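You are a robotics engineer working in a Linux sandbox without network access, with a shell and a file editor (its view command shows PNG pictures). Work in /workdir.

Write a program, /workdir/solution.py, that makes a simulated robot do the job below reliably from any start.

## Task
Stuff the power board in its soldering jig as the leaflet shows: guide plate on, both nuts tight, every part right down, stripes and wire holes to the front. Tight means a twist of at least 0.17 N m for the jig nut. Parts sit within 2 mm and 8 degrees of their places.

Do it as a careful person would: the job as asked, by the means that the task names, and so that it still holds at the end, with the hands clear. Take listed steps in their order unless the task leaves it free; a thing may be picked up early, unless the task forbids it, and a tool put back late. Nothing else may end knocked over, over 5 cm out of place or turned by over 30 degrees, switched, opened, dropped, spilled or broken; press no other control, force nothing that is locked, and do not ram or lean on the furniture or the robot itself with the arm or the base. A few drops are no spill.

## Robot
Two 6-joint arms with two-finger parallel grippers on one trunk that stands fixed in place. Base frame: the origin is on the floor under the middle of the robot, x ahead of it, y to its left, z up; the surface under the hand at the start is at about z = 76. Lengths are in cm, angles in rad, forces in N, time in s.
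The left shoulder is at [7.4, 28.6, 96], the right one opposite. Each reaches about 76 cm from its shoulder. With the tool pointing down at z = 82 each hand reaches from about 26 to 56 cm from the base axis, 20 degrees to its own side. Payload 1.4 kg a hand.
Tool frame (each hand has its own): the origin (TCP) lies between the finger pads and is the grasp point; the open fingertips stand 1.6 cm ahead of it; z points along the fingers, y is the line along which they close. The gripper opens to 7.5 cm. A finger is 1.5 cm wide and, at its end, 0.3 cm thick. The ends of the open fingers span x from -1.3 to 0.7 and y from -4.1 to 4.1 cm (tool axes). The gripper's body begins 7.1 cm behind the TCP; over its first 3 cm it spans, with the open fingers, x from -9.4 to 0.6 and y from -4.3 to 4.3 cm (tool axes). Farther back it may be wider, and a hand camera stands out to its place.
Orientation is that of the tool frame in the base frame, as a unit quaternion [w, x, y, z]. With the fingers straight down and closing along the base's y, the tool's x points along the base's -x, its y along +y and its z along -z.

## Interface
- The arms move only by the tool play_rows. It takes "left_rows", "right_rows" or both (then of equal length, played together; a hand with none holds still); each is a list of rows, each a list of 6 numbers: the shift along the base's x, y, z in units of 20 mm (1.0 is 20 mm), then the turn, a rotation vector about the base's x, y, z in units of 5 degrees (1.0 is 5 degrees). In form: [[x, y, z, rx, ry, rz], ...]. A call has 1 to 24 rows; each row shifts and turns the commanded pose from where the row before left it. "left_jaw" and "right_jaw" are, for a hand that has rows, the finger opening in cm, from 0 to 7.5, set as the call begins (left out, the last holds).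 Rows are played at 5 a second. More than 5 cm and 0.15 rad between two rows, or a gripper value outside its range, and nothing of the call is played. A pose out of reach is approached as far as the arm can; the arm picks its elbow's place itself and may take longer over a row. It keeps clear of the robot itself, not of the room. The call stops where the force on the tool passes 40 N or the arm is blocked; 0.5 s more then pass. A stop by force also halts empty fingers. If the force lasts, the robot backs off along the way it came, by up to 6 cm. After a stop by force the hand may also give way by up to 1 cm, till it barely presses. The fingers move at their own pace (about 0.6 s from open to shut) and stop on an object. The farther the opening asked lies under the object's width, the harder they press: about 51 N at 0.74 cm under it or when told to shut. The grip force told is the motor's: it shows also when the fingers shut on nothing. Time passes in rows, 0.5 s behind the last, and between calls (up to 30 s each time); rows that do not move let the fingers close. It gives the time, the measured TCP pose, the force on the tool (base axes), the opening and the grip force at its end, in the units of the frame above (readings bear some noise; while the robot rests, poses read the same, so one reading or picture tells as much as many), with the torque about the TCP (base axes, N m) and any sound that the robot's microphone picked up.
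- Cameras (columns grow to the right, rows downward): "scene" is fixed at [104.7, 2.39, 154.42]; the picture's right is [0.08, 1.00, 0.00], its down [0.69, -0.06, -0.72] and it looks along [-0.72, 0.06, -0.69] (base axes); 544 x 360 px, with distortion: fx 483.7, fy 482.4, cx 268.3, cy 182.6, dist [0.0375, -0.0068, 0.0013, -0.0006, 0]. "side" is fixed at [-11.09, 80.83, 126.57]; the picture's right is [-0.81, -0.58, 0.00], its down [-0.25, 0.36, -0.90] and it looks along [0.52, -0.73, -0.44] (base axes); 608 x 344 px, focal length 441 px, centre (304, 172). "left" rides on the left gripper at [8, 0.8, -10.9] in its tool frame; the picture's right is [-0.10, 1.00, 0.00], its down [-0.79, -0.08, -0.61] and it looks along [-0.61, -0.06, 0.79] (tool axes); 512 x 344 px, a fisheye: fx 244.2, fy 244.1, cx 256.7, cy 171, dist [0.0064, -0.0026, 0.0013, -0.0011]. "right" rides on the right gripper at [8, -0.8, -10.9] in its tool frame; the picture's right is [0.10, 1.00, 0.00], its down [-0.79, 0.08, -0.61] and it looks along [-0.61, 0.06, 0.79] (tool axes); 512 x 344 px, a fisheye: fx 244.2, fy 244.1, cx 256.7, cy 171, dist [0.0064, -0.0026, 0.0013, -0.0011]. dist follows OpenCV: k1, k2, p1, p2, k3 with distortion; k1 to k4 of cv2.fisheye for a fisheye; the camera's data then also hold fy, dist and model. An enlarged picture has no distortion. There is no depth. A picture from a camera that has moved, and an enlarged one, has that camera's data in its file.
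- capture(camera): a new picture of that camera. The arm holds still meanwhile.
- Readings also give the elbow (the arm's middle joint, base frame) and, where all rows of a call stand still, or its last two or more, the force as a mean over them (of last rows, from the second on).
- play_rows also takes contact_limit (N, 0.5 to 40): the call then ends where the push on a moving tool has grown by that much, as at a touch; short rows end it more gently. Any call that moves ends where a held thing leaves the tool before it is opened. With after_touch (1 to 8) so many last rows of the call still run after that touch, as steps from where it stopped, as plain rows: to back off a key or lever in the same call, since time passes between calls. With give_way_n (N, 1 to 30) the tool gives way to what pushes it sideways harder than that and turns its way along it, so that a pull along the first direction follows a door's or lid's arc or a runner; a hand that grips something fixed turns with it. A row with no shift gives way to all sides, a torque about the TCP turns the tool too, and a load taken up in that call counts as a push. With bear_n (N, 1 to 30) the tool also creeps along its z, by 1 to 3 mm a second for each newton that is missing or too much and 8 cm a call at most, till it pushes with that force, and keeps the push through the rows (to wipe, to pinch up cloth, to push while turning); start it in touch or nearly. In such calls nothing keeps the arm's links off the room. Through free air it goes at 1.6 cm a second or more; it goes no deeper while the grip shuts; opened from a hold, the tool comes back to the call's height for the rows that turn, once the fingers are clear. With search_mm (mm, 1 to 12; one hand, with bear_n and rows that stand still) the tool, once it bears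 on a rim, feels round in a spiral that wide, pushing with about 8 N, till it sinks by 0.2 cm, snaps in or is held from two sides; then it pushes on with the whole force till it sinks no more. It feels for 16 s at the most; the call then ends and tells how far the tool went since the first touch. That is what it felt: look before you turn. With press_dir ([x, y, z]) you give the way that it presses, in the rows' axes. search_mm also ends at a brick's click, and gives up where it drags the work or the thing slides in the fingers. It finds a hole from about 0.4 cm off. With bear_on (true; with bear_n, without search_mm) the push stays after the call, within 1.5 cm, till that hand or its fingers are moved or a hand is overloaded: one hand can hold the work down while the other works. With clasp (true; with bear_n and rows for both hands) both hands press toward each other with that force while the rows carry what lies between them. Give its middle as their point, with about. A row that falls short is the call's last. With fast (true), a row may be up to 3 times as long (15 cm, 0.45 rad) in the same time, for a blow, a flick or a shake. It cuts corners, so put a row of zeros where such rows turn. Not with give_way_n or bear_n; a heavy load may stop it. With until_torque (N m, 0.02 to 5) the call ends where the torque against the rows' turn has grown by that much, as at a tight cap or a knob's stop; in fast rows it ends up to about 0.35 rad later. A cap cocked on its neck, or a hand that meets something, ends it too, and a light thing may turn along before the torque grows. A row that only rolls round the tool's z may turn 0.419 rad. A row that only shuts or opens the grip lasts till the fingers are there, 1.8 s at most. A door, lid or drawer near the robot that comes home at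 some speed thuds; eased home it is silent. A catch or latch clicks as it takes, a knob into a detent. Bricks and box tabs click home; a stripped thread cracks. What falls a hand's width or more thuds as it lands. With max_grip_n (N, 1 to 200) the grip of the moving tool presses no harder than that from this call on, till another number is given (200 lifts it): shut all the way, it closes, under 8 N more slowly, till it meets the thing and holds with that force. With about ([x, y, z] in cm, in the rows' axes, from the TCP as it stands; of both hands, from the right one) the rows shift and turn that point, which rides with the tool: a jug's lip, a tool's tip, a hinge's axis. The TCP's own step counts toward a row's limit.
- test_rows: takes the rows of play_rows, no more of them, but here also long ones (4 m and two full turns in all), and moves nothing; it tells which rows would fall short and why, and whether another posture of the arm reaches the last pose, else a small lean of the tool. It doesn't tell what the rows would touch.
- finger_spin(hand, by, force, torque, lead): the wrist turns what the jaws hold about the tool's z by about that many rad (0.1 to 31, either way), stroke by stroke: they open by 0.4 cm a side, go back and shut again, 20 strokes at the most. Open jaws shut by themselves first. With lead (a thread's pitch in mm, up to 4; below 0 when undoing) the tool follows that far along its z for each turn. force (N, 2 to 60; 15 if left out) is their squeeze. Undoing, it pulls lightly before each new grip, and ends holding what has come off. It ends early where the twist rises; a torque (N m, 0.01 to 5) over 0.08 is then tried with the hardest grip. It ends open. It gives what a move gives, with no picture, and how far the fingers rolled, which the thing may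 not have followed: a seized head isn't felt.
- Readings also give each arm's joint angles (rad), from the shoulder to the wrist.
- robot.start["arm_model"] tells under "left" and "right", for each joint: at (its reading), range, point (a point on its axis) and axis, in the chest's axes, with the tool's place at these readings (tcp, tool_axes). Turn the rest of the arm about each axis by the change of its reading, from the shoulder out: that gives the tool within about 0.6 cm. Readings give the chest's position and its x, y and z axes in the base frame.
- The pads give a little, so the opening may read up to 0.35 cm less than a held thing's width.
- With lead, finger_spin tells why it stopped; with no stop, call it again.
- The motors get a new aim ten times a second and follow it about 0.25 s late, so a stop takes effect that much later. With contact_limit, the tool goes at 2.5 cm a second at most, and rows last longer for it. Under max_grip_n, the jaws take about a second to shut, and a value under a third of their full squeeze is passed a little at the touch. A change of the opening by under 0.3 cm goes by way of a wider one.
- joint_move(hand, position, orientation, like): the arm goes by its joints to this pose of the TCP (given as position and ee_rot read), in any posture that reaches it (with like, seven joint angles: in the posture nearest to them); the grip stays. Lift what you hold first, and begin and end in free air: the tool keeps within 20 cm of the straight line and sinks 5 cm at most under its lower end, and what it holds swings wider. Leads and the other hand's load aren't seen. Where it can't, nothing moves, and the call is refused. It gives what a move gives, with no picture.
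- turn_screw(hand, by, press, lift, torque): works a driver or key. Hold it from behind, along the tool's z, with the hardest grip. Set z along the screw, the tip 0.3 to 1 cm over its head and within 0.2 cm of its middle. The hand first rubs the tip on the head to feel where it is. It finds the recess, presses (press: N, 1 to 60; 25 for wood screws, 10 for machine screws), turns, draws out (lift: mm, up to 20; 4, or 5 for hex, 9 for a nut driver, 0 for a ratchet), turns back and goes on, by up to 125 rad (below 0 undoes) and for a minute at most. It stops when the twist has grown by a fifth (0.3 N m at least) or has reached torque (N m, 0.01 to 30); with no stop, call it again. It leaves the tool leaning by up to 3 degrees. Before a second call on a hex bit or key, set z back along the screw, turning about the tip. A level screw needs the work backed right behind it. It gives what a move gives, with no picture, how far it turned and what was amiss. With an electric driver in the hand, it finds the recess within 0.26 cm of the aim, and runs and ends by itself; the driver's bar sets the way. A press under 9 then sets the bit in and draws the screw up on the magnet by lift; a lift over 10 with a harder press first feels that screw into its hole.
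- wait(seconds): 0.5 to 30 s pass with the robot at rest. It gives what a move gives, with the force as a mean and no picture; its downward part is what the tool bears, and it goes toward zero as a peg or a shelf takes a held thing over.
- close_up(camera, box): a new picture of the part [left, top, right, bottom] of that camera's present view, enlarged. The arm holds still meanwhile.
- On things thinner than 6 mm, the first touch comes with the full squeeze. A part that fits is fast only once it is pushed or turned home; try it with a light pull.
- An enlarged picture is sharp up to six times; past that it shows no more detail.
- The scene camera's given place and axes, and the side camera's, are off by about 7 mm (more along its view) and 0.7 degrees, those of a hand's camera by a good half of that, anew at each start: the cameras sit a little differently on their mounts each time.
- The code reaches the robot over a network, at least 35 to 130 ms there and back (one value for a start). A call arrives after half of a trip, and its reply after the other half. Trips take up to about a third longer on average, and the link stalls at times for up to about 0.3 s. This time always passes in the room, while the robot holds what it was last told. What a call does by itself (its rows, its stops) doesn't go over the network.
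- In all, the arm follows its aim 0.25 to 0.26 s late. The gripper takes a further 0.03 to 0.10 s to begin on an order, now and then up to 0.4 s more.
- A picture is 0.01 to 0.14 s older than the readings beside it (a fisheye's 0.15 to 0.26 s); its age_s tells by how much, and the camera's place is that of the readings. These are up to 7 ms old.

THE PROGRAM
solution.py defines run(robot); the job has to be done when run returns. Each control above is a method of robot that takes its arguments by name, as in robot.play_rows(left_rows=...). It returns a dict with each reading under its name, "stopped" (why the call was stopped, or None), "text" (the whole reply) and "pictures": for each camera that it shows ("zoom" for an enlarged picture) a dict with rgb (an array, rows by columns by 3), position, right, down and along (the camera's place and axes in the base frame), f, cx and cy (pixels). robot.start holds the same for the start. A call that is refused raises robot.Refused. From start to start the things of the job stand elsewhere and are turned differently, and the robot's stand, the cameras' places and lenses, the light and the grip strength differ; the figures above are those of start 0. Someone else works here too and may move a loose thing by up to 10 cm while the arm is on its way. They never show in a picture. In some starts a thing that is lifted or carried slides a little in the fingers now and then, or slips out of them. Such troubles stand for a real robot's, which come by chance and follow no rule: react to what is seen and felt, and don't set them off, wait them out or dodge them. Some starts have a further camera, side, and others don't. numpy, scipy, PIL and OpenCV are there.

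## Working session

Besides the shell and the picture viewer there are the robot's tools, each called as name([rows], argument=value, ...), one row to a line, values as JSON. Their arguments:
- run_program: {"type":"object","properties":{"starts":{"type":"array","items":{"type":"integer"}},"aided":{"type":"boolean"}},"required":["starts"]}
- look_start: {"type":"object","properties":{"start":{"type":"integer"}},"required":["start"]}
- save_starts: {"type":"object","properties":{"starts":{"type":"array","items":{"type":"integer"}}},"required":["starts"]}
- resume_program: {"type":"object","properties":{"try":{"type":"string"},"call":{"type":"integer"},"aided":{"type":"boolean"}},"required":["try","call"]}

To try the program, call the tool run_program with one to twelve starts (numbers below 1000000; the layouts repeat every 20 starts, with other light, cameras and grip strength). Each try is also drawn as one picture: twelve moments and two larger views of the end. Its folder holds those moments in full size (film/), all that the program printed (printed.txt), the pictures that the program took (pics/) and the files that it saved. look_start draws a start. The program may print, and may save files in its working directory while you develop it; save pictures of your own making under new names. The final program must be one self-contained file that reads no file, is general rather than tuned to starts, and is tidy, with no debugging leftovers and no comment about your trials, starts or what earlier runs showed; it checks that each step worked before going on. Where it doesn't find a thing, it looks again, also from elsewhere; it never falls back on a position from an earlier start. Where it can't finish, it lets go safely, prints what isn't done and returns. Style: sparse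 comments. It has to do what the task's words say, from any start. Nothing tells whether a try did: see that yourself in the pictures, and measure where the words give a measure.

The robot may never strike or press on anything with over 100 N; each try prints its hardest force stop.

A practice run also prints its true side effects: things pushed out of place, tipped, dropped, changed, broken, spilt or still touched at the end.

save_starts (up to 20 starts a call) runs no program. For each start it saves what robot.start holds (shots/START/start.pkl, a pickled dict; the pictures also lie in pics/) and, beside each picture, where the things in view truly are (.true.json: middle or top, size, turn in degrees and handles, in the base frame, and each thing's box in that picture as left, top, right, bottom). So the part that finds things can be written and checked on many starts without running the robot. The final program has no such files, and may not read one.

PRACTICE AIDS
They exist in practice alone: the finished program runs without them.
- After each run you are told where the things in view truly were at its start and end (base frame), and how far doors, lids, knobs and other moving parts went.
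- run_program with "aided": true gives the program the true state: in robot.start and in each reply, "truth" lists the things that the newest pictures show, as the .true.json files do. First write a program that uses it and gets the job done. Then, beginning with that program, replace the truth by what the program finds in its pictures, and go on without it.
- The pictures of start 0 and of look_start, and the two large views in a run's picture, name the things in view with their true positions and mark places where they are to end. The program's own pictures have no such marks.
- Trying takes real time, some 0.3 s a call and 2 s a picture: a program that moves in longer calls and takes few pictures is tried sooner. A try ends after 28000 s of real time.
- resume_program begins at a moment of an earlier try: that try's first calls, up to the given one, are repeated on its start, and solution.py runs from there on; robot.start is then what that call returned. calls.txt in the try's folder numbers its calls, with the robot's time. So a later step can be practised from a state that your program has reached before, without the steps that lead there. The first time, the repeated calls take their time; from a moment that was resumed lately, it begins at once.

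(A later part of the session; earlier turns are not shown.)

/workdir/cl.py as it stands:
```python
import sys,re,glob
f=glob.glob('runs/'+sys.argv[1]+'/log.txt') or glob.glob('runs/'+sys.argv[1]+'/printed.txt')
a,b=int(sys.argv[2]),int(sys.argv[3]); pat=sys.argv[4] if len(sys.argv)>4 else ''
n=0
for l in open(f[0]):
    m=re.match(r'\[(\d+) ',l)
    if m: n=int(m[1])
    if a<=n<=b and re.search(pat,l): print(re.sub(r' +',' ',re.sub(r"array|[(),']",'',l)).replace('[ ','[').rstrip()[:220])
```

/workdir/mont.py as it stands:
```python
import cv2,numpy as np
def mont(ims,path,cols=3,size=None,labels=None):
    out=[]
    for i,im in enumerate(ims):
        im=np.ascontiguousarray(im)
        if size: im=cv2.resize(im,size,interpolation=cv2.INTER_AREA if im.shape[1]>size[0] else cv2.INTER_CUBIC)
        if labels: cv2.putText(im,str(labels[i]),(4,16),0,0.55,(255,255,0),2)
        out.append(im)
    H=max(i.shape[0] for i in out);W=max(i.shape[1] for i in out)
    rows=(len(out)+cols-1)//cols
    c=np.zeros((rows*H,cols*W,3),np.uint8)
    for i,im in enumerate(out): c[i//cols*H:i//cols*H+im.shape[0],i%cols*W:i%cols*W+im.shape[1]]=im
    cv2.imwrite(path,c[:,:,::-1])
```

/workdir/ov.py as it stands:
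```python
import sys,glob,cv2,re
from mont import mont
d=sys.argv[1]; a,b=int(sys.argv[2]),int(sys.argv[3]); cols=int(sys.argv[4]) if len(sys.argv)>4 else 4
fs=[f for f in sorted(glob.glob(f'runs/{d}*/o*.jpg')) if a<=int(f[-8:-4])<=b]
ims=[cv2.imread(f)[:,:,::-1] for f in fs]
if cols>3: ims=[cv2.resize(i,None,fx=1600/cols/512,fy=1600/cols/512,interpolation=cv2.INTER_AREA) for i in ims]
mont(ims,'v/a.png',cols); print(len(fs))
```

run_program(starts=[0,1,2,3,4,5,6,7])

```text
start 0: the program ran to its end; ended at 242 s after 200 calls; force stops 0; side effects: none; picture: runs/016_start0/film.png
truly, at the start (base frame, cm): bare power board middle [45.2, 30.5, 79.0], turned 0.0 degrees; guide plate middle [45.2, 45.5, 78.9], turned 0.0 degrees; transformer middle [52.4, -8.4, 78.8], turned -90.0 degrees; ring choke middle [52.4, -15.2, 78.9], turned -90.0 degrees; large capacitor middle [52.4, -21.6, 79.0], turned -90.0 degrees; large capacitor middle [52.4, -27.6, 79.0], turned -90.0 degrees; small capacitor middle [47.2, -21.6, 78.5], turned -90.0 degrees; small capacitor middle [47.2, -27.6, 78.5], turned -90.0 degrees; film capacitor middle [47.0, -8.4, 78.3], turned -90.0 degrees; film capacitor middle [47.0, -14.8, 78.3], turned -90.0 degrees; relay middle [42.2, -8.4, 78.3], turned -90.0 degrees; relay middle [42.2, -14.8, 78.3], turned -90.0 degrees; relay middle [42.2, -21.6, 78.3], turned -90.0 degrees; relay middle [42.2, -27.6, 78.3], turned -90.0 degrees; three-way terminal middle [37.6, -14.8, 78.3], turned -90.0 degrees; three-way terminal middle [37.6, -21.6, 78.3], turned -90.0 degrees
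truly, at the end (base frame, cm): bare power board middle [46.4, 10.0, 80.2], turned -90.0 degrees; guide plate middle [46.4, 10.0, 80.6], turned -90.0 degrees; transformer middle [52.4, -8.4, 78.8], turned -90.0 degrees; ring choke middle [52.4, -15.2, 78.9], turned -90.0 degrees; large capacitor middle [52.4, -21.6, 79.0], turned -90.0 degrees; large capacitor middle [52.4, -27.6, 79.0], turned -90.0 degrees; small capacitor middle [47.2, -21.6, 78.5], turned -90.0 degrees; small capacitor middle [47.2, -27.6, 78.5], turned -90.0 degrees; film capacitor middle [47.0, -8.4, 78.3], turned -90.0 degrees; film capacitor middle [47.0, -14.8, 78.3], turned -90.0 degrees; relay middle [42.2, -8.4, 78.3], turned -90.0 degrees; relay middle [42.2, -14.8, 78.3], turned -90.0 degrees; relay middle [42.2, -21.6, 78.3], turned -90.0 degrees; relay middle [42.2, -27.6, 78.3], turned -90.0 degrees; three-way terminal middle [37.6, -14.8, 78.3], turned -90.0 degrees; three-way terminal middle [37.6, -21.6, 78.3], turned -90.0 degrees
[45 57s] board off [-0.03  0.41  0.25  1.3   0.14 -0.08]
[55 69s] board off [-0.05  0.01 -0.13 -0.22  0.53 -0.  ]
[65 81s] board off [ 0.01  0.03  0.06 -0.37  0.15  0.2 ]
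[88 123s] plate off [-0.   -0.05  0.9   2.86  3.23  0.28]
[104 143s] plate off [ 0.01 -0.05  0.82  1.95 -2.78 -0.14]
[126 166s] plate off [-0.07 -0.03 -0.18 -0.42  0.18  0.34]
[130 171s] plate [-0.01  0.02 -0.11  0.    0.    0.46]
[141 187s] foam [27.28 -0.05 -2.77  0.    0.    0.01]
[200 242s] END wall 784

start 1: the program ran to its end; ended at 239 s after 204 calls; force stops 0; side effects: none; picture: runs/016_start1/film.png
truly, at the start (base frame, cm): bare power board middle [45.2, 30.5, 79.0], turned 0.0 degrees; guide plate middle [45.2, 45.5, 78.9], turned 0.0 degrees; transformer middle [52.4, -8.4, 78.8], turned -90.0 degrees; ring choke middle [52.4, -15.2, 78.9], turned -90.0 degrees; large capacitor middle [52.4, -21.6, 79.0], turned -90.0 degrees; large capacitor middle [52.4, -27.6, 79.0], turned -90.0 degrees; small capacitor middle [47.2, -21.6, 78.5], turned -90.0 degrees; small capacitor middle [47.2, -27.6, 78.5], turned -90.0 degrees; film capacitor middle [47.0, -8.4, 78.3], turned -90.0 degrees; film capacitor middle [47.0, -14.8, 78.3], turned -90.0 degrees; relay middle [42.2, -8.4, 78.3], turned -90.0 degrees; relay middle [42.2, -14.8, 78.3], turned -90.0 degrees; relay middle [42.2, -21.6, 78.3], turned -90.0 degrees; relay middle [42.2, -27.6, 78.3], turned -90.0 degrees; three-way terminal middle [37.6, -14.8, 78.3], turned -90.0 degrees; three-way terminal middle [37.6, -21.6, 78.3], turned -90.0 degrees
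truly, at the end (base frame, cm): bare power board middle [46.4, 10.0, 80.2], turned -90.0 degrees; guide plate middle [46.4, 9.9, 80.6], turned -90.0 degrees; transformer middle [52.4, -8.4, 78.8], turned -90.0 degrees; ring choke middle [52.4, -15.2, 78.9], turned -90.0 degrees; large capacitor middle [52.4, -21.6, 79.0], turned -90.0 degrees; large capacitor middle [52.4, -27.6, 79.0], turned -90.0 degrees; small capacitor middle [47.2, -21.6, 78.5], turned -90.0 degrees; small capacitor middle [47.2, -27.6, 78.5], turned -90.0 degrees; film capacitor middle [47.0, -8.4, 78.3], turned -90.0 degrees; film capacitor middle [47.0, -14.8, 78.3], turned -90.0 degrees; relay middle [42.2, -8.4, 78.3], turned -90.0 degrees; relay middle [42.2, -14.8, 78.3], turned -90.0 degrees; relay middle [42.2, -21.6, 78.3], turned -90.0 degrees; relay middle [42.2, -27.6, 78.3], turned -90.0 degrees; three-way terminal middle [37.6, -14.8, 78.3], turned -90.0 degrees; three-way terminal middle [37.6, -21.6, 78.3], turned -90.0 degrees
[51 60s] board off [ 0.    0.02  0.13 -0.1  -0.45 -0.27]
[80 99s] plate off [ 0.04 -0.14  1.08  3.04 -0.92 -0.88]
[94 114s] plate off [-0.05 -0.17  0.94  2.37 -1.3   0.  ]
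[115 140s] plate off [-0.12  0.07  0.85  2.04  3.02  0.18]
[130 163s] plate off [-0.03 -0.02 -0.09  0.06  0.2   0.62]
[134 168s] plate [0.17 0.36 0.09 0.   0.   0.51]
[145 183s] foam [27.66 -0.53 -2.59  0.    0.    0.  ]
[204 239s] END wall 779

start 2: the program ran to its end; ended at 136 s after 93 calls; force stops 0; side effects: power guide is still touched; picture: runs/016_start2/film.png
truly, at the start (base frame, cm): bare power board middle [45.2, 30.5, 79.0], turned 0.0 degrees; guide plate middle [45.2, 45.5, 78.9], turned 0.0 degrees; transformer middle [52.4, -8.4, 78.8], turned -90.0 degrees; ring choke middle [52.4, -15.2, 78.9], turned -90.0 degrees; large capacitor middle [52.4, -21.6, 79.0], turned -90.0 degrees; large capacitor middle [52.4, -27.6, 79.0], turned -90.0 degrees; small capacitor middle [47.2, -21.6, 78.5], turned -90.0 degrees; small capacitor middle [47.2, -27.6, 78.5], turned -90.0 degrees; film capacitor middle [47.0, -8.4, 78.3], turned -90.0 degrees; film capacitor middle [47.0, -14.8, 78.3], turned -90.0 degrees; relay middle [42.2, -8.4, 78.3], turned -90.0 degrees; relay middle [42.2, -14.8, 78.3], turned -90.0 degrees; relay middle [42.2, -21.6, 78.3], turned -90.0 degrees; relay middle [42.2, -27.6, 78.3], turned -90.0 degrees; three-way terminal middle [37.6, -14.8, 78.3], turned -90.0 degrees; three-way terminal middle [37.6, -21.6, 78.3], turned -90.0 degrees
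truly, at the end (base frame, cm): bare power board middle [46.4, 9.9, 80.2], turned -90.0 degrees; guide plate middle [46.2, 10.0, 81.7], turned -91.0 degrees; transformer middle [52.4, -8.4, 78.8], turned -90.0 degrees; ring choke middle [52.4, -15.2, 78.9], turned -90.0 degrees; large capacitor middle [52.4, -21.6, 79.0], turned -90.0 degrees; large capacitor middle [52.4, -27.6, 79.0], turned -90.0 degrees; small capacitor middle [47.2, -21.6, 78.5], turned -90.0 degrees; small capacitor middle [47.2, -27.6, 78.5], turned -90.0 degrees; film capacitor middle [47.0, -8.4, 78.3], turned -90.0 degrees; film capacitor middle [47.0, -14.8, 78.3], turned -90.0 degrees; relay middle [42.2, -8.4, 78.3], turned -90.0 degrees; relay middle [42.2, -14.8, 78.3], turned -90.0 degrees; relay middle [42.2, -21.6, 78.3], turned -90.0 degrees; relay middle [42.2, -27.6, 78.3], turned -90.0 degrees; three-way terminal middle [37.6, -14.8, 78.3], turned -90.0 degrees; three-way terminal middle [37.6, -21.6, 78.3], turned -90.0 degrees
[47 53s] board off [-0.06 -0.   -0.01  0.17  0.19 -0.09]
[75 104s] plate off [ 0.04 -0.06  0.99  6.57 -1.1  -0.26]
[93 136s] plate off [ 0.04 -0.16  0.75  2.87 -1.85 -0.78]
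Traceback (most recent call last):
  File "solution.py", line 1012, in run
    script(job)
    ~~~~~~^^^^^
  File "solution.py", line 1023, in script
    job.fit_plate()
    ~~~~~~~~~~~~~^^
  File "solution.py", line 893, in fit_plate
    local = self.line_up(arm, Plate, local, raised(home, 2.1), (0.06, 0.06, 0.15, 0.4, 0.8, 0.25))
  File "solution.py", line 853, in line_up
    arm.go(goal, step=max(0.5, 0.5 * height))
    ~~~~~~^^^^^^^^^^^^^^^^^^^^^^^^^^^^^^^^^^^
  File "solution.py", line 980, in g
    n = Dev.calls; r = f(s, *a, **k); say(name, fmt(s, a, k, r, Dev.calls - n)); return r
                       ~^^^^^^^^^^^^
  File "solution.py", line 600, in go
    return self.follow(self.route(goals, step), **options)
                       ~~~~~~~~~~^^^^^^^^^^^^^
  File "solution.py", line 583, in route
    raise Trouble("a pose is out of the %s arm's reach" % self.side)
<run_path>.Trouble: a pose is out of the left arm's reach
[93 136s] END wall 627

start 3: the program ran to its end; ended at 110 s after 94 calls; force stops 0; side effects: power board is still touched; picture: runs/016_start3/film.png
truly, at the start (base frame, cm): bare power board middle [45.2, 30.5, 79.0], turned 0.0 degrees; guide plate middle [45.2, 45.5, 78.9], turned 0.0 degrees; transformer middle [52.4, -8.4, 78.8], turned -90.0 degrees; ring choke middle [52.4, -15.2, 78.9], turned -90.0 degrees; large capacitor middle [52.4, -21.6, 79.0], turned -90.0 degrees; large capacitor middle [52.4, -27.6, 79.0], turned -90.0 degrees; small capacitor middle [47.2, -21.6, 78.5], turned -90.0 degrees; small capacitor middle [47.2, -27.6, 78.5], turned -90.0 degrees; film capacitor middle [47.0, -8.4, 78.3], turned -90.0 degrees; film capacitor middle [47.0, -14.8, 78.3], turned -90.0 degrees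; relay middle [42.2, -8.4, 78.3], turned -90.0 degrees; relay middle [42.2, -14.8, 78.3], turned -90.0 degrees; relay middle [42.2, -21.6, 78.3], turned -90.0 degrees; relay middle [42.2, -27.6, 78.3], turned -90.0 degrees; three-way terminal middle [37.6, -14.8, 78.3], turned -90.0 degrees; three-way terminal middle [37.6, -21.6, 78.3], turned -90.0 degrees
truly, at the end (base frame, cm): bare power board middle [46.4, 10.0, 80.4], turned -90.0 degrees; guide plate middle [45.2, 45.5, 78.9], turned 0.0 degrees; transformer middle [52.4, -8.4, 78.8], turned -90.0 degrees; ring choke middle [52.4, -15.2, 78.9], turned -90.0 degrees; large capacitor middle [52.4, -21.6, 79.0], turned -90.0 degrees; large capacitor middle [52.4, -27.6, 79.0], turned -90.0 degrees; small capacitor middle [47.2, -21.6, 78.5], turned -90.0 degrees; small capacitor middle [47.2, -27.6, 78.5], turned -90.0 degrees; film capacitor middle [47.0, -8.4, 78.3], turned -90.0 degrees; film capacitor middle [47.0, -14.8, 78.3], turned -90.0 degrees; relay middle [42.2, -8.4, 78.3], turned -90.0 degrees; relay middle [42.2, -14.8, 78.3], turned -90.0 degrees; relay middle [42.2, -21.6, 78.3], turned -90.0 degrees; relay middle [42.2, -27.6, 78.3], turned -90.0 degrees; three-way terminal middle [37.6, -14.8, 78.3], turned -90.0 degrees; three-way terminal middle [37.6, -21.6, 78.3], turned -90.0 degrees
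[58 68s] board off [ 0.05  0.15  0.25  1.05  0.04 -0.17]
[68 80s] board off [ 0.01  0.01  0.26  0.39 -0.38 -0.29]
[78 92s] board off [ 0.    0.23  0.22  0.65  0.22 -0.03]
[94 109s] board off [ 0.01  0.02  0.17  0.51 -0.06 -0.08]
Traceback (most recent call last):
  File "solution.py", line 1012, in run
    script(job)
    ~~~~~~^^^^^
  File "solution.py", line 1022, in script
    job.seat_board(); checkpoint(job,'board')
    ~~~~~~~~~~~~~~^^
  File "solution.py", line 886, in seat_board
    raise Trouble("the board won't go down into the jig")
<run_path>.Trouble: the board won't go down into the jig
[94 109s] END wall 369

start 4: the program ran to its end; ended at 112 s after 89 calls; force stops 0; side effects: power board is still touched; picture: runs/016_start4/film.png
truly, at the start (base frame, cm): bare power board middle [45.2, 30.5, 79.0], turned 0.0 degrees; guide plate middle [45.2, 45.5, 78.9], turned 0.0 degrees; transformer middle [52.4, -8.4, 78.8], turned -90.0 degrees; ring choke middle [52.4, -15.2, 78.9], turned -90.0 degrees; large capacitor middle [52.4, -21.6, 79.0], turned -90.0 degrees; large capacitor middle [52.4, -27.6, 79.0], turned -90.0 degrees; small capacitor middle [47.2, -21.6, 78.5], turned -90.0 degrees; small capacitor middle [47.2, -27.6, 78.5], turned -90.0 degrees; film capacitor middle [47.0, -8.4, 78.3], turned -90.0 degrees; film capacitor middle [47.0, -14.8, 78.3], turned -90.0 degrees; relay middle [42.2, -8.4, 78.3], turned -90.0 degrees; relay middle [42.2, -14.8, 78.3], turned -90.0 degrees; relay middle [42.2, -21.6, 78.3], turned -90.0 degrees; relay middle [42.2, -27.6, 78.3], turned -90.0 degrees; three-way terminal middle [37.6, -14.8, 78.3], turned -90.0 degrees; three-way terminal middle [37.6, -21.6, 78.3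], turned -90.0 degrees
truly, at the end (base frame, cm): bare power board middle [46.5, 9.8, 80.9], turned -91.0 degrees; guide plate middle [45.2, 45.5, 78.9], turned 0.0 degrees; transformer middle [52.4, -8.4, 78.8], turned -90.0 degrees; ring choke middle [52.4, -15.2, 78.9], turned -90.0 degrees; large capacitor middle [52.4, -21.6, 79.0], turned -90.0 degrees; large capacitor middle [52.4, -27.6, 79.0], turned -90.0 degrees; small capacitor middle [47.2, -21.6, 78.5], turned -90.0 degrees; small capacitor middle [47.2, -27.6, 78.5], turned -90.0 degrees; film capacitor middle [47.0, -8.4, 78.3], turned -90.0 degrees; film capacitor middle [47.0, -14.8, 78.3], turned -90.0 degrees; relay middle [42.2, -8.4, 78.3], turned -90.0 degrees; relay middle [42.2, -14.8, 78.3], turned -90.0 degrees; relay middle [42.2, -21.6, 78.3], turned -90.0 degrees; relay middle [42.2, -27.6, 78.3], turned -90.0 degrees; three-way terminal middle [37.6, -14.8, 78.3], turned -90.0 degrees; three-way terminal middle [37.6, -21.6, 78.3], turned -90.0 degrees
[56 70s] board off [-0.02  0.33  0.25  0.9  -0.25 -0.17]
[65 82s] board off [-0.02  0.38  0.3   0.65 -0.36 -0.08]
[79 98s] board off [ 0.02  0.01  0.16  0.72 -0.11 -0.06]
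[89 111s] board off [ 0.2   0.1   0.43  0.73 -0.35 -0.14]
Traceback (most recent call last):
  File "solution.py", line 1012, in run
    script(job)
    ~~~~~~^^^^^
  File "solution.py", line 1022, in script
    job.seat_board(); checkpoint(job,'board')
    ~~~~~~~~~~~~~~^^
  File "solution.py", line 886, in seat_board
    raise Trouble("the board won't go down into the jig")
<run_path>.Trouble: the board won't go down into the jig
[89 111s] END wall 358

start 5: the program ran to its end; ended at 256 s after 206 calls; force stops 0; side effects: none; picture: runs/016_start5/film.png
truly, at the start (base frame, cm): bare power board middle [45.2, 30.5, 79.0], turned 0.0 degrees; guide plate middle [45.2, 45.5, 78.9], turned 0.0 degrees; transformer middle [52.4, -8.4, 78.8], turned -90.0 degrees; ring choke middle [52.4, -15.2, 78.9], turned -90.0 degrees; large capacitor middle [52.4, -21.6, 79.0], turned -90.0 degrees; large capacitor middle [52.4, -27.6, 79.0], turned -90.0 degrees; small capacitor middle [47.2, -21.6, 78.5], turned -90.0 degrees; small capacitor middle [47.2, -27.6, 78.5], turned -90.0 degrees; film capacitor middle [47.0, -8.4, 78.3], turned -90.0 degrees; film capacitor middle [47.0, -14.8, 78.3], turned -90.0 degrees; relay middle [42.2, -8.4, 78.3], turned -90.0 degrees; relay middle [42.2, -14.8, 78.3], turned -90.0 degrees; relay middle [42.2, -21.6, 78.3], turned -90.0 degrees; relay middle [42.2, -27.6, 78.3], turned -90.0 degrees; three-way terminal middle [37.6, -14.8, 78.3], turned -90.0 degrees; three-way terminal middle [37.6, -21.6, 78.3], turned -90.0 degrees
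truly, at the end (base frame, cm): bare power board middle [46.4, 10.0, 80.2], turned -90.0 degrees; guide plate middle [46.4, 10.0, 80.6], turned -90.0 degrees; transformer middle [52.4, -8.4, 78.8], turned -90.0 degrees; ring choke middle [52.4, -15.2, 78.9], turned -90.0 degrees; large capacitor middle [52.4, -21.6, 79.0], turned -90.0 degrees; large capacitor middle [52.4, -27.6, 79.0], turned -90.0 degrees; small capacitor middle [47.2, -21.6, 78.5], turned -90.0 degrees; small capacitor middle [47.2, -27.6, 78.5], turned -90.0 degrees; film capacitor middle [47.0, -8.4, 78.3], turned -90.0 degrees; film capacitor middle [47.0, -14.8, 78.3], turned -90.0 degrees; relay middle [42.2, -8.4, 78.3], turned -90.0 degrees; relay middle [42.2, -14.8, 78.3], turned -90.0 degrees; relay middle [42.2, -21.6, 78.3], turned -90.0 degrees; relay middle [42.2, -27.6, 78.3], turned -90.0 degrees; three-way terminal middle [37.6, -14.8, 78.3], turned -90.0 degrees; three-way terminal middle [37.6, -21.6, 78.3], turned -90.0 degrees
[49 58s] board off [-0.02 -0.04  0.05  0.52  0.13 -0.19]
[82 115s] plate off [-0.06  0.1  -0.3  -0.29  1.08  0.07]
[109 159s] plate off [-0.18 -0.11  1.47  1.27  1.12 -1.32]
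[132 182s] plate off [-0.04  0.05  0.01  0.13  0.1   0.07]
[136 187s] plate [-0.    0.05 -0.24  0.    0.    0.2 ]
[147 202s] foam [27.62 -0.16 -2.46  0.    0.    0.02]
[206 256s] END wall 1010

start 6: the program ran to its end; ended at 97 s after 84 calls; force stops 0; side effects: power board is still touched; picture: runs/016_start6/film.png
truly, at the start (base frame, cm): bare power board middle [45.2, 30.5, 79.0], turned 0.0 degrees; guide plate middle [45.2, 45.5, 78.9], turned 0.0 degrees; transformer middle [52.4, -8.4, 78.8], turned -90.0 degrees; ring choke middle [52.4, -15.2, 78.9], turned -90.0 degrees; large capacitor middle [52.4, -21.6, 79.0], turned -90.0 degrees; large capacitor middle [52.4, -27.6, 79.0], turned -90.0 degrees; small capacitor middle [47.2, -21.6, 78.5], turned -90.0 degrees; small capacitor middle [47.2, -27.6, 78.5], turned -90.0 degrees; film capacitor middle [47.0, -8.4, 78.3], turned -90.0 degrees; film capacitor middle [47.0, -14.8, 78.3], turned -90.0 degrees; relay middle [42.2, -8.4, 78.3], turned -90.0 degrees; relay middle [42.2, -14.8, 78.3], turned -90.0 degrees; relay middle [42.2, -21.6, 78.3], turned -90.0 degrees; relay middle [42.2, -27.6, 78.3], turned -90.0 degrees; three-way terminal middle [37.6, -14.8, 78.3], turned -90.0 degrees; three-way terminal middle [37.6, -21.6, 78.3], turned -90.0 degrees
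truly, at the end (base frame, cm): bare power board middle [46.3, 10.0, 80.8], turned -91.0 degrees; guide plate middle [45.2, 45.5, 78.9], turned 0.0 degrees; transformer middle [52.4, -8.4, 78.8], turned -90.0 degrees; ring choke middle [52.4, -15.2, 78.9], turned -90.0 degrees; large capacitor middle [52.4, -21.6, 79.0], turned -90.0 degrees; large capacitor middle [52.4, -27.6, 79.0], turned -90.0 degrees; small capacitor middle [47.2, -21.6, 78.5], turned -90.0 degrees; small capacitor middle [47.2, -27.6, 78.5], turned -90.0 degrees; film capacitor middle [47.0, -8.4, 78.3], turned -90.0 degrees; film capacitor middle [47.0, -14.8, 78.3], turned -90.0 degrees; relay middle [42.2, -8.4, 78.3], turned -90.0 degrees; relay middle [42.2, -14.8, 78.3], turned -90.0 degrees; relay middle [42.2, -21.6, 78.3], turned -90.0 degrees; relay middle [42.2, -27.6, 78.3], turned -90.0 degrees; three-way terminal middle [37.6, -14.8, 78.3], turned -90.0 degrees; three-way terminal middle [37.6, -21.6, 78.3], turned -90.0 degrees
[42 51s] board off [-0.76 -1.01  0.27 -2.54  1.91  0.37]
[56 66s] board off [ 0.   -0.05  0.26  0.37 -0.14  0.04]
[75 86s] board off [ 0.02 -0.05  0.43  0.65 -0.31 -0.43]
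[84 97s] board off [ 0.09 -0.04  0.4   1.2  -0.19 -0.9 ]
Traceback (most recent call last):
  File "solution.py", line 1012, in run
    script(job)
    ~~~~~~^^^^^
  File "solution.py", line 1022, in script
    job.seat_board(); checkpoint(job,'board')
    ~~~~~~~~~~~~~~^^
  File "solution.py", line 886, in seat_board
    raise Trouble("the board won't go down into the jig")
<run_path>.Trouble: the board won't go down into the jig
[84 97s] END wall 327

start 7: the program ran to its end; ended at 192 s after 173 calls; force stops 0; side effects: none; picture: runs/016_start7/film.png
truly, at the start (base frame, cm): bare power board middle [45.2, 30.5, 79.0], turned 0.0 degrees; guide plate middle [45.2, 45.5, 78.9], turned 0.0 degrees; transformer middle [52.4, -8.4, 78.8], turned -90.0 degrees; ring choke middle [52.4, -15.2, 78.9], turned -90.0 degrees; large capacitor middle [52.4, -21.6, 79.0], turned -90.0 degrees; large capacitor middle [52.4, -27.6, 79.0], turned -90.0 degrees; small capacitor middle [47.2, -21.6, 78.5], turned -90.0 degrees; small capacitor middle [47.2, -27.6, 78.5], turned -90.0 degrees; film capacitor middle [47.0, -8.4, 78.3], turned -90.0 degrees; film capacitor middle [47.0, -14.8, 78.3], turned -90.0 degrees; relay middle [42.2, -8.4, 78.3], turned -90.0 degrees; relay middle [42.2, -14.8, 78.3], turned -90.0 degrees; relay middle [42.2, -21.6, 78.3], turned -90.0 degrees; relay middle [42.2, -27.6, 78.3], turned -90.0 degrees; three-way terminal middle [37.6, -14.8, 78.3], turned -90.0 degrees; three-way terminal middle [37.6, -21.6, 78.3], turned -90.0 degrees
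truly, at the end (base frame, cm): bare power board middle [46.4, 10.0, 80.2], turned -90.0 degrees; guide plate middle [46.4, 10.0, 80.6], turned -90.0 degrees; transformer middle [52.4, -8.4, 78.8], turned -90.0 degrees; ring choke middle [52.4, -15.2, 78.9], turned -90.0 degrees; large capacitor middle [52.4, -21.6, 79.0], turned -90.0 degrees; large capacitor middle [52.4, -27.6, 79.0], turned -90.0 degrees; small capacitor middle [47.2, -21.6, 78.5], turned -90.0 degrees; small capacitor middle [47.2, -27.6, 78.5], turned -90.0 degrees; film capacitor middle [47.0, -8.4, 78.3], turned -90.0 degrees; film capacitor middle [47.0, -14.8, 78.3], turned -90.0 degrees; relay middle [42.2, -8.4, 78.3], turned -90.0 degrees; relay middle [42.2, -14.8, 78.3], turned -90.0 degrees; relay middle [42.2, -21.6, 78.3], turned -90.0 degrees; relay middle [42.2, -27.6, 78.3], turned -90.0 degrees; three-way terminal middle [37.6, -14.8, 78.3], turned -90.0 degrees; three-way terminal middle [37.6, -21.6, 78.3], turned -90.0 degrees
[46 55s] board off [ 0.06  0.36  0.18  0.91  0.02 -0.65]
[56 66s] board off [ 0.    0.24  0.09  0.73  0.45 -0.11]
[67 80s] board off [ 0.01  0.06  0.18  0.29 -0.26 -0.3 ]
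[78 92s] board off [-0.03  0.02  0.05  0.1   0.12  0.01]
[99 122s] plate off [-0.05  0.03  0.01  0.32  0.08  0.12]
[103 127s] plate [ 0.29  0.37 -0.06  0.    0.    0.08]
[114 141s] foam [27.22 -0.14 -2.62  0.    0.    0.02]
[173 192s] END wall 511
```

```bash
cd /workdir; python cl.py 016_start3 28 70 | cut -c1-150; python ov.py 016_start3 38 70 3
```

```text
[28 33s] observe left [0. 0. 0.01 0.01 -0.02 -0. ] 484
[29 34s] go left [45.14 31.51 82.47] miss [-0.14 -0.17 -0.12 0.15 0.15 -0.18]
[30 34s] observe left [-0.02 -0. -0.02 0. 0.07 0. ] 462
[31 36s] go left [45.09 31.56 80.32] miss [-0.07 0.07 0.04 0.15 0. -0.1 ]
[31 36s] settle True 0 [-0.07 0.07 0.04 0.15 0. -0.1 ]
[32 38s] grip 0 3.32 51.8
[33 40s] go left [45.14 31.49 87.21] miss [-0.13 0.22 0.25 -0.1 -0.48 0.05]
[34 43s] go left [47.65 8.86 87.29] miss [0.11 -0.17 -0.19 0.23 -0.59 -0.01]
[36 46s] go left [47.72 8.94 83.9 ] miss [-0.22 0.05 0.05 0.14 0.23 0.25]
[37 46s] observe left [-0.64 -0.22 -0.39 -0.12 0.98 0.39] 202
[38 47s] go left [47.72 8.94 82.7 ] miss [-0.15 -0.28 0.08 -0.19 0.04 -0.07]
[41 50s] settle True 3 [-0.02 -0.01 0.07 -0.16 0.07 0.19]
[42 50s] observe left [0.05 -0.22 -0.28 0.55 0.8 -0.27] 206
[43 52s] go left [47.72 8.94 82.69] miss [0.06 -0.02 0.81 -0.24 -0.68 0.1 ]
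[46 55s] settle True 3 [-0.04 0. -0.17 0.13 0.08 0.1 ]
[47 55s] observe left [-0.31 0.1 -0.06 0.13 0.7 0.52] 212
[48 56s] go left [47.73 8.94 82.69] miss [-0.18 0.03 -0.13 0.16 0.47 -0.01]
[52 60s] settle True 4 [-0.04 0.04 -0.03 0.26 0.1 0.15]
[53 60s] observe left [0.04 -0.03 -0.04 0.04 -0.04 -0.03] 206
[54 62s] go left [47.71 8.94 81.75] miss [-0.19 -0.04 -0.36 0.15 0.66 0.15]
[54 62s] board [0.13 0.39 0.84 3.51 -1.96 -0.15]
[55 64s] go left [46.81 9.97 81.49] miss [-0.78 0.71 -0.82 0.92 2.49 0.14]
[55 64s] board [-0.11 0.12 1.02 4.71 -2.2 -0.16]
[56 67s] go left [47.26 9.53 80.37] miss [-0.82 0.36 -1.13 1.3 2.29 -0.13]
[56 67s] board [-0.13 0.44 0.28 1.03 -0.32 0.13]
[57 68s] go left [47.67 9.04 80.9 ] miss [-0.39 0.03 -0.65 0.04 1.23 0.11]
[58 68s] observe left [-0.3 -0.03 -0.08 0.03 0.25 -0.08] 266
[58 68s] board off [0.05 0.15 0.25 1.05 0.04 -0.17]
[59 70s] go left [47.71 8.94 83.9 ] miss [-0.29 0.21 -0.02 -0.15 0.49 -0.03]
[60 70s] observe left [-0.24 -0.09 -0.26 -0.16 0.88 -0.15] 174
[61 72s] go left [47.72 8.94 82.7 ] miss [0.27 0.06 0.11 -0.08 -0.2 0.49]
[62 73s] settle True 1 [-0.07 -0.02 0.1 0.19 0.3 0.04]
[63 73s] observe left [0.03 0.02 -0.08 0.13 -0.13 0.45] 204
[64 75s] go left [47.71 8.94 81.75] miss [0.29 -0.23 -0.13 -0.06 0.01 -0.26]
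[64 75s] board [-0.03 -0.12 0.63 2.86 -1.79 0.25]
[65 76s] go left [46.81 9.97 81.49] miss [-0.54 0.59 -0.84 1.59 1.89 -0.16]
[65 76s] board [-0.18 -0.15 1.06 4.16 -2.9 0.17]
[66 79s] go left [47.26 9.53 80.37] miss [-0.53 0.47 -1.05 1.68 1.72 0.29]
[66 79s] board [0.01 0.14 0.22 0.49 -0.72 -0.29]
[67 80s] go left [47.67 9.04 80.89] miss [-0.19 -0.04 -0.57 0.44 0.58 0.15]
[68 80s] observe left [-0.19 -0.04 0. 0.04 0.19 -0.18] 271
[68 80s] board off [0.01 0.01 0.26 0.39 -0.38 -0.29]
[69 82s] go left [47.71 8.94 83.9 ] miss [0.14 0.01 -0.03 0.16 -0.14 0.17]
[70 82s] observe left [-0.1 0.03 -0.25 -0.11 0.37 0.36] 202
8
```

View /workdir/v/a.png

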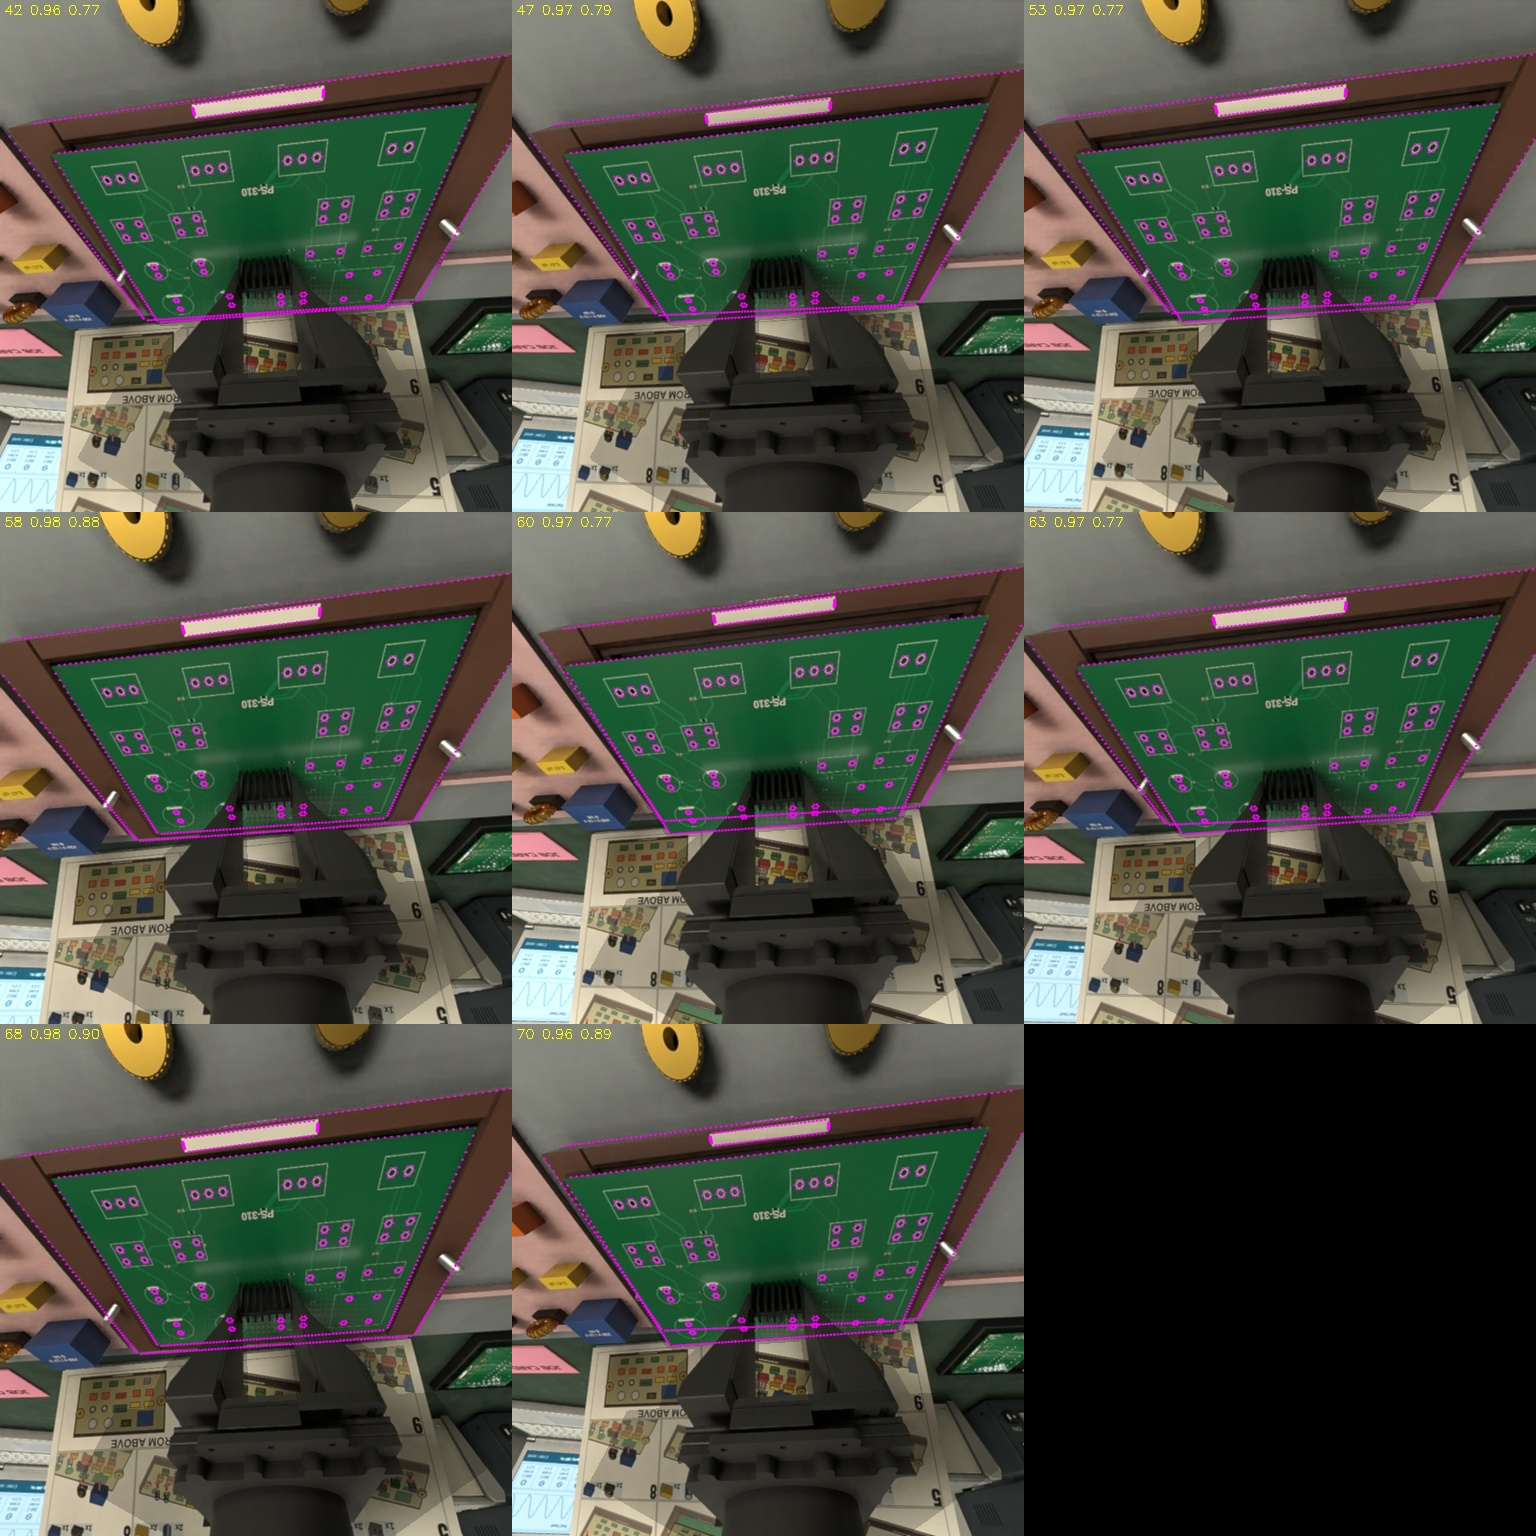

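```bash
cd /workdir && python cl.py 016_start3 0 28 observe | cut -c1-150; python cl.py 016_start6 0 45 'observe|board' | cut -c1-150; python ov.py 016_start3 4 13 3
```

```text
[7 7s] observe left [-0.16 0.34 -0.56 0. 3.51 0.99] 315
[9 9s] observe left [0.74 -0.17 0.09 -0.43 0.21 0.35] 304
[11 11s] observe left [-0.07 -0.06 -0.11 0.32 1.65 -0.48] 274
[13 13s] observe left [0.19 -0.38 0.08 0.11 -0.58 0.04] 265
[15 16s] observe left [-0.1 0.37 -0.31 -0.65 0.99 -0.59] 254
[17 18s] observe left [0.06 -0.04 0.06 -0.1 -0.32 0. ] 370
[21 22s] observe left [0.01 -0.02 0.03 -0.13 -0.12 -0. ] 496
[26 30s] observe left [0.08 0.1 0.14 1.01 -0.41 -0.06] 457
[28 33s] observe left [0. 0. 0.01 0.01 -0.02 -0. ] 484
[5 4s] observe left [0.33 -0.15 0.41 0.11 -3.28 -0.74] 286
[7 6s] observe left [-0.03 0.38 0.1 -0.5 0. 0.08] 273
[9 8s] observe left [-0.19 0.22 -0.37 -1.18 2.23 -0.62] 263
[11 10s] observe left [0.13 0.32 0.19 -1.36 0.22 0.56] 266
[13 13s] observe left [-0.35 0.39 0.3 -1.58 0.64 -0.76] 259
[15 14s] observe left [0.07 -0.05 0.06 -0.29 -0.36 -0.02] 346
[19 18s] observe left [-0.03 -0.1 0.03 -0.61 -0.13 -0.01] 452
[22 24s] {jig: [46.9 11.03 80.02 -0. -0. -90.78] board: [45.79 31.57 78.4 0. 0. -1.09] guide plate: [45.62 46.2 79.1 0. 0. -0.74]}
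[24 27s] observe left [0.28 -0.07 0.19 -1.12 -0.87 0.01] 471
[26 29s] observe left [0.09 0. 0.06 -0.1 -0.26 0. ] 431
[38 46s] board [-0.16 -0.22 0.96 2.12 -1.1 0.27]
[39 47s] board [-0.84 -0.86 0.81 2.33 -1.11 0.21]
[40 49s] board [-0.88 -0.19 0.74 0.14 1.51 0.53]
[42 51s] observe left [-0.81 -0.09 -0.58 -0.19 0.62 -0.24] 120
[42 51s] board off [-0.76 -1.01 0.27 -2.54 1.91 0.37]
[44 53s] observe left [-0.14 -0.2 -0.13 0.19 0.77 -0.16] 182
5
```

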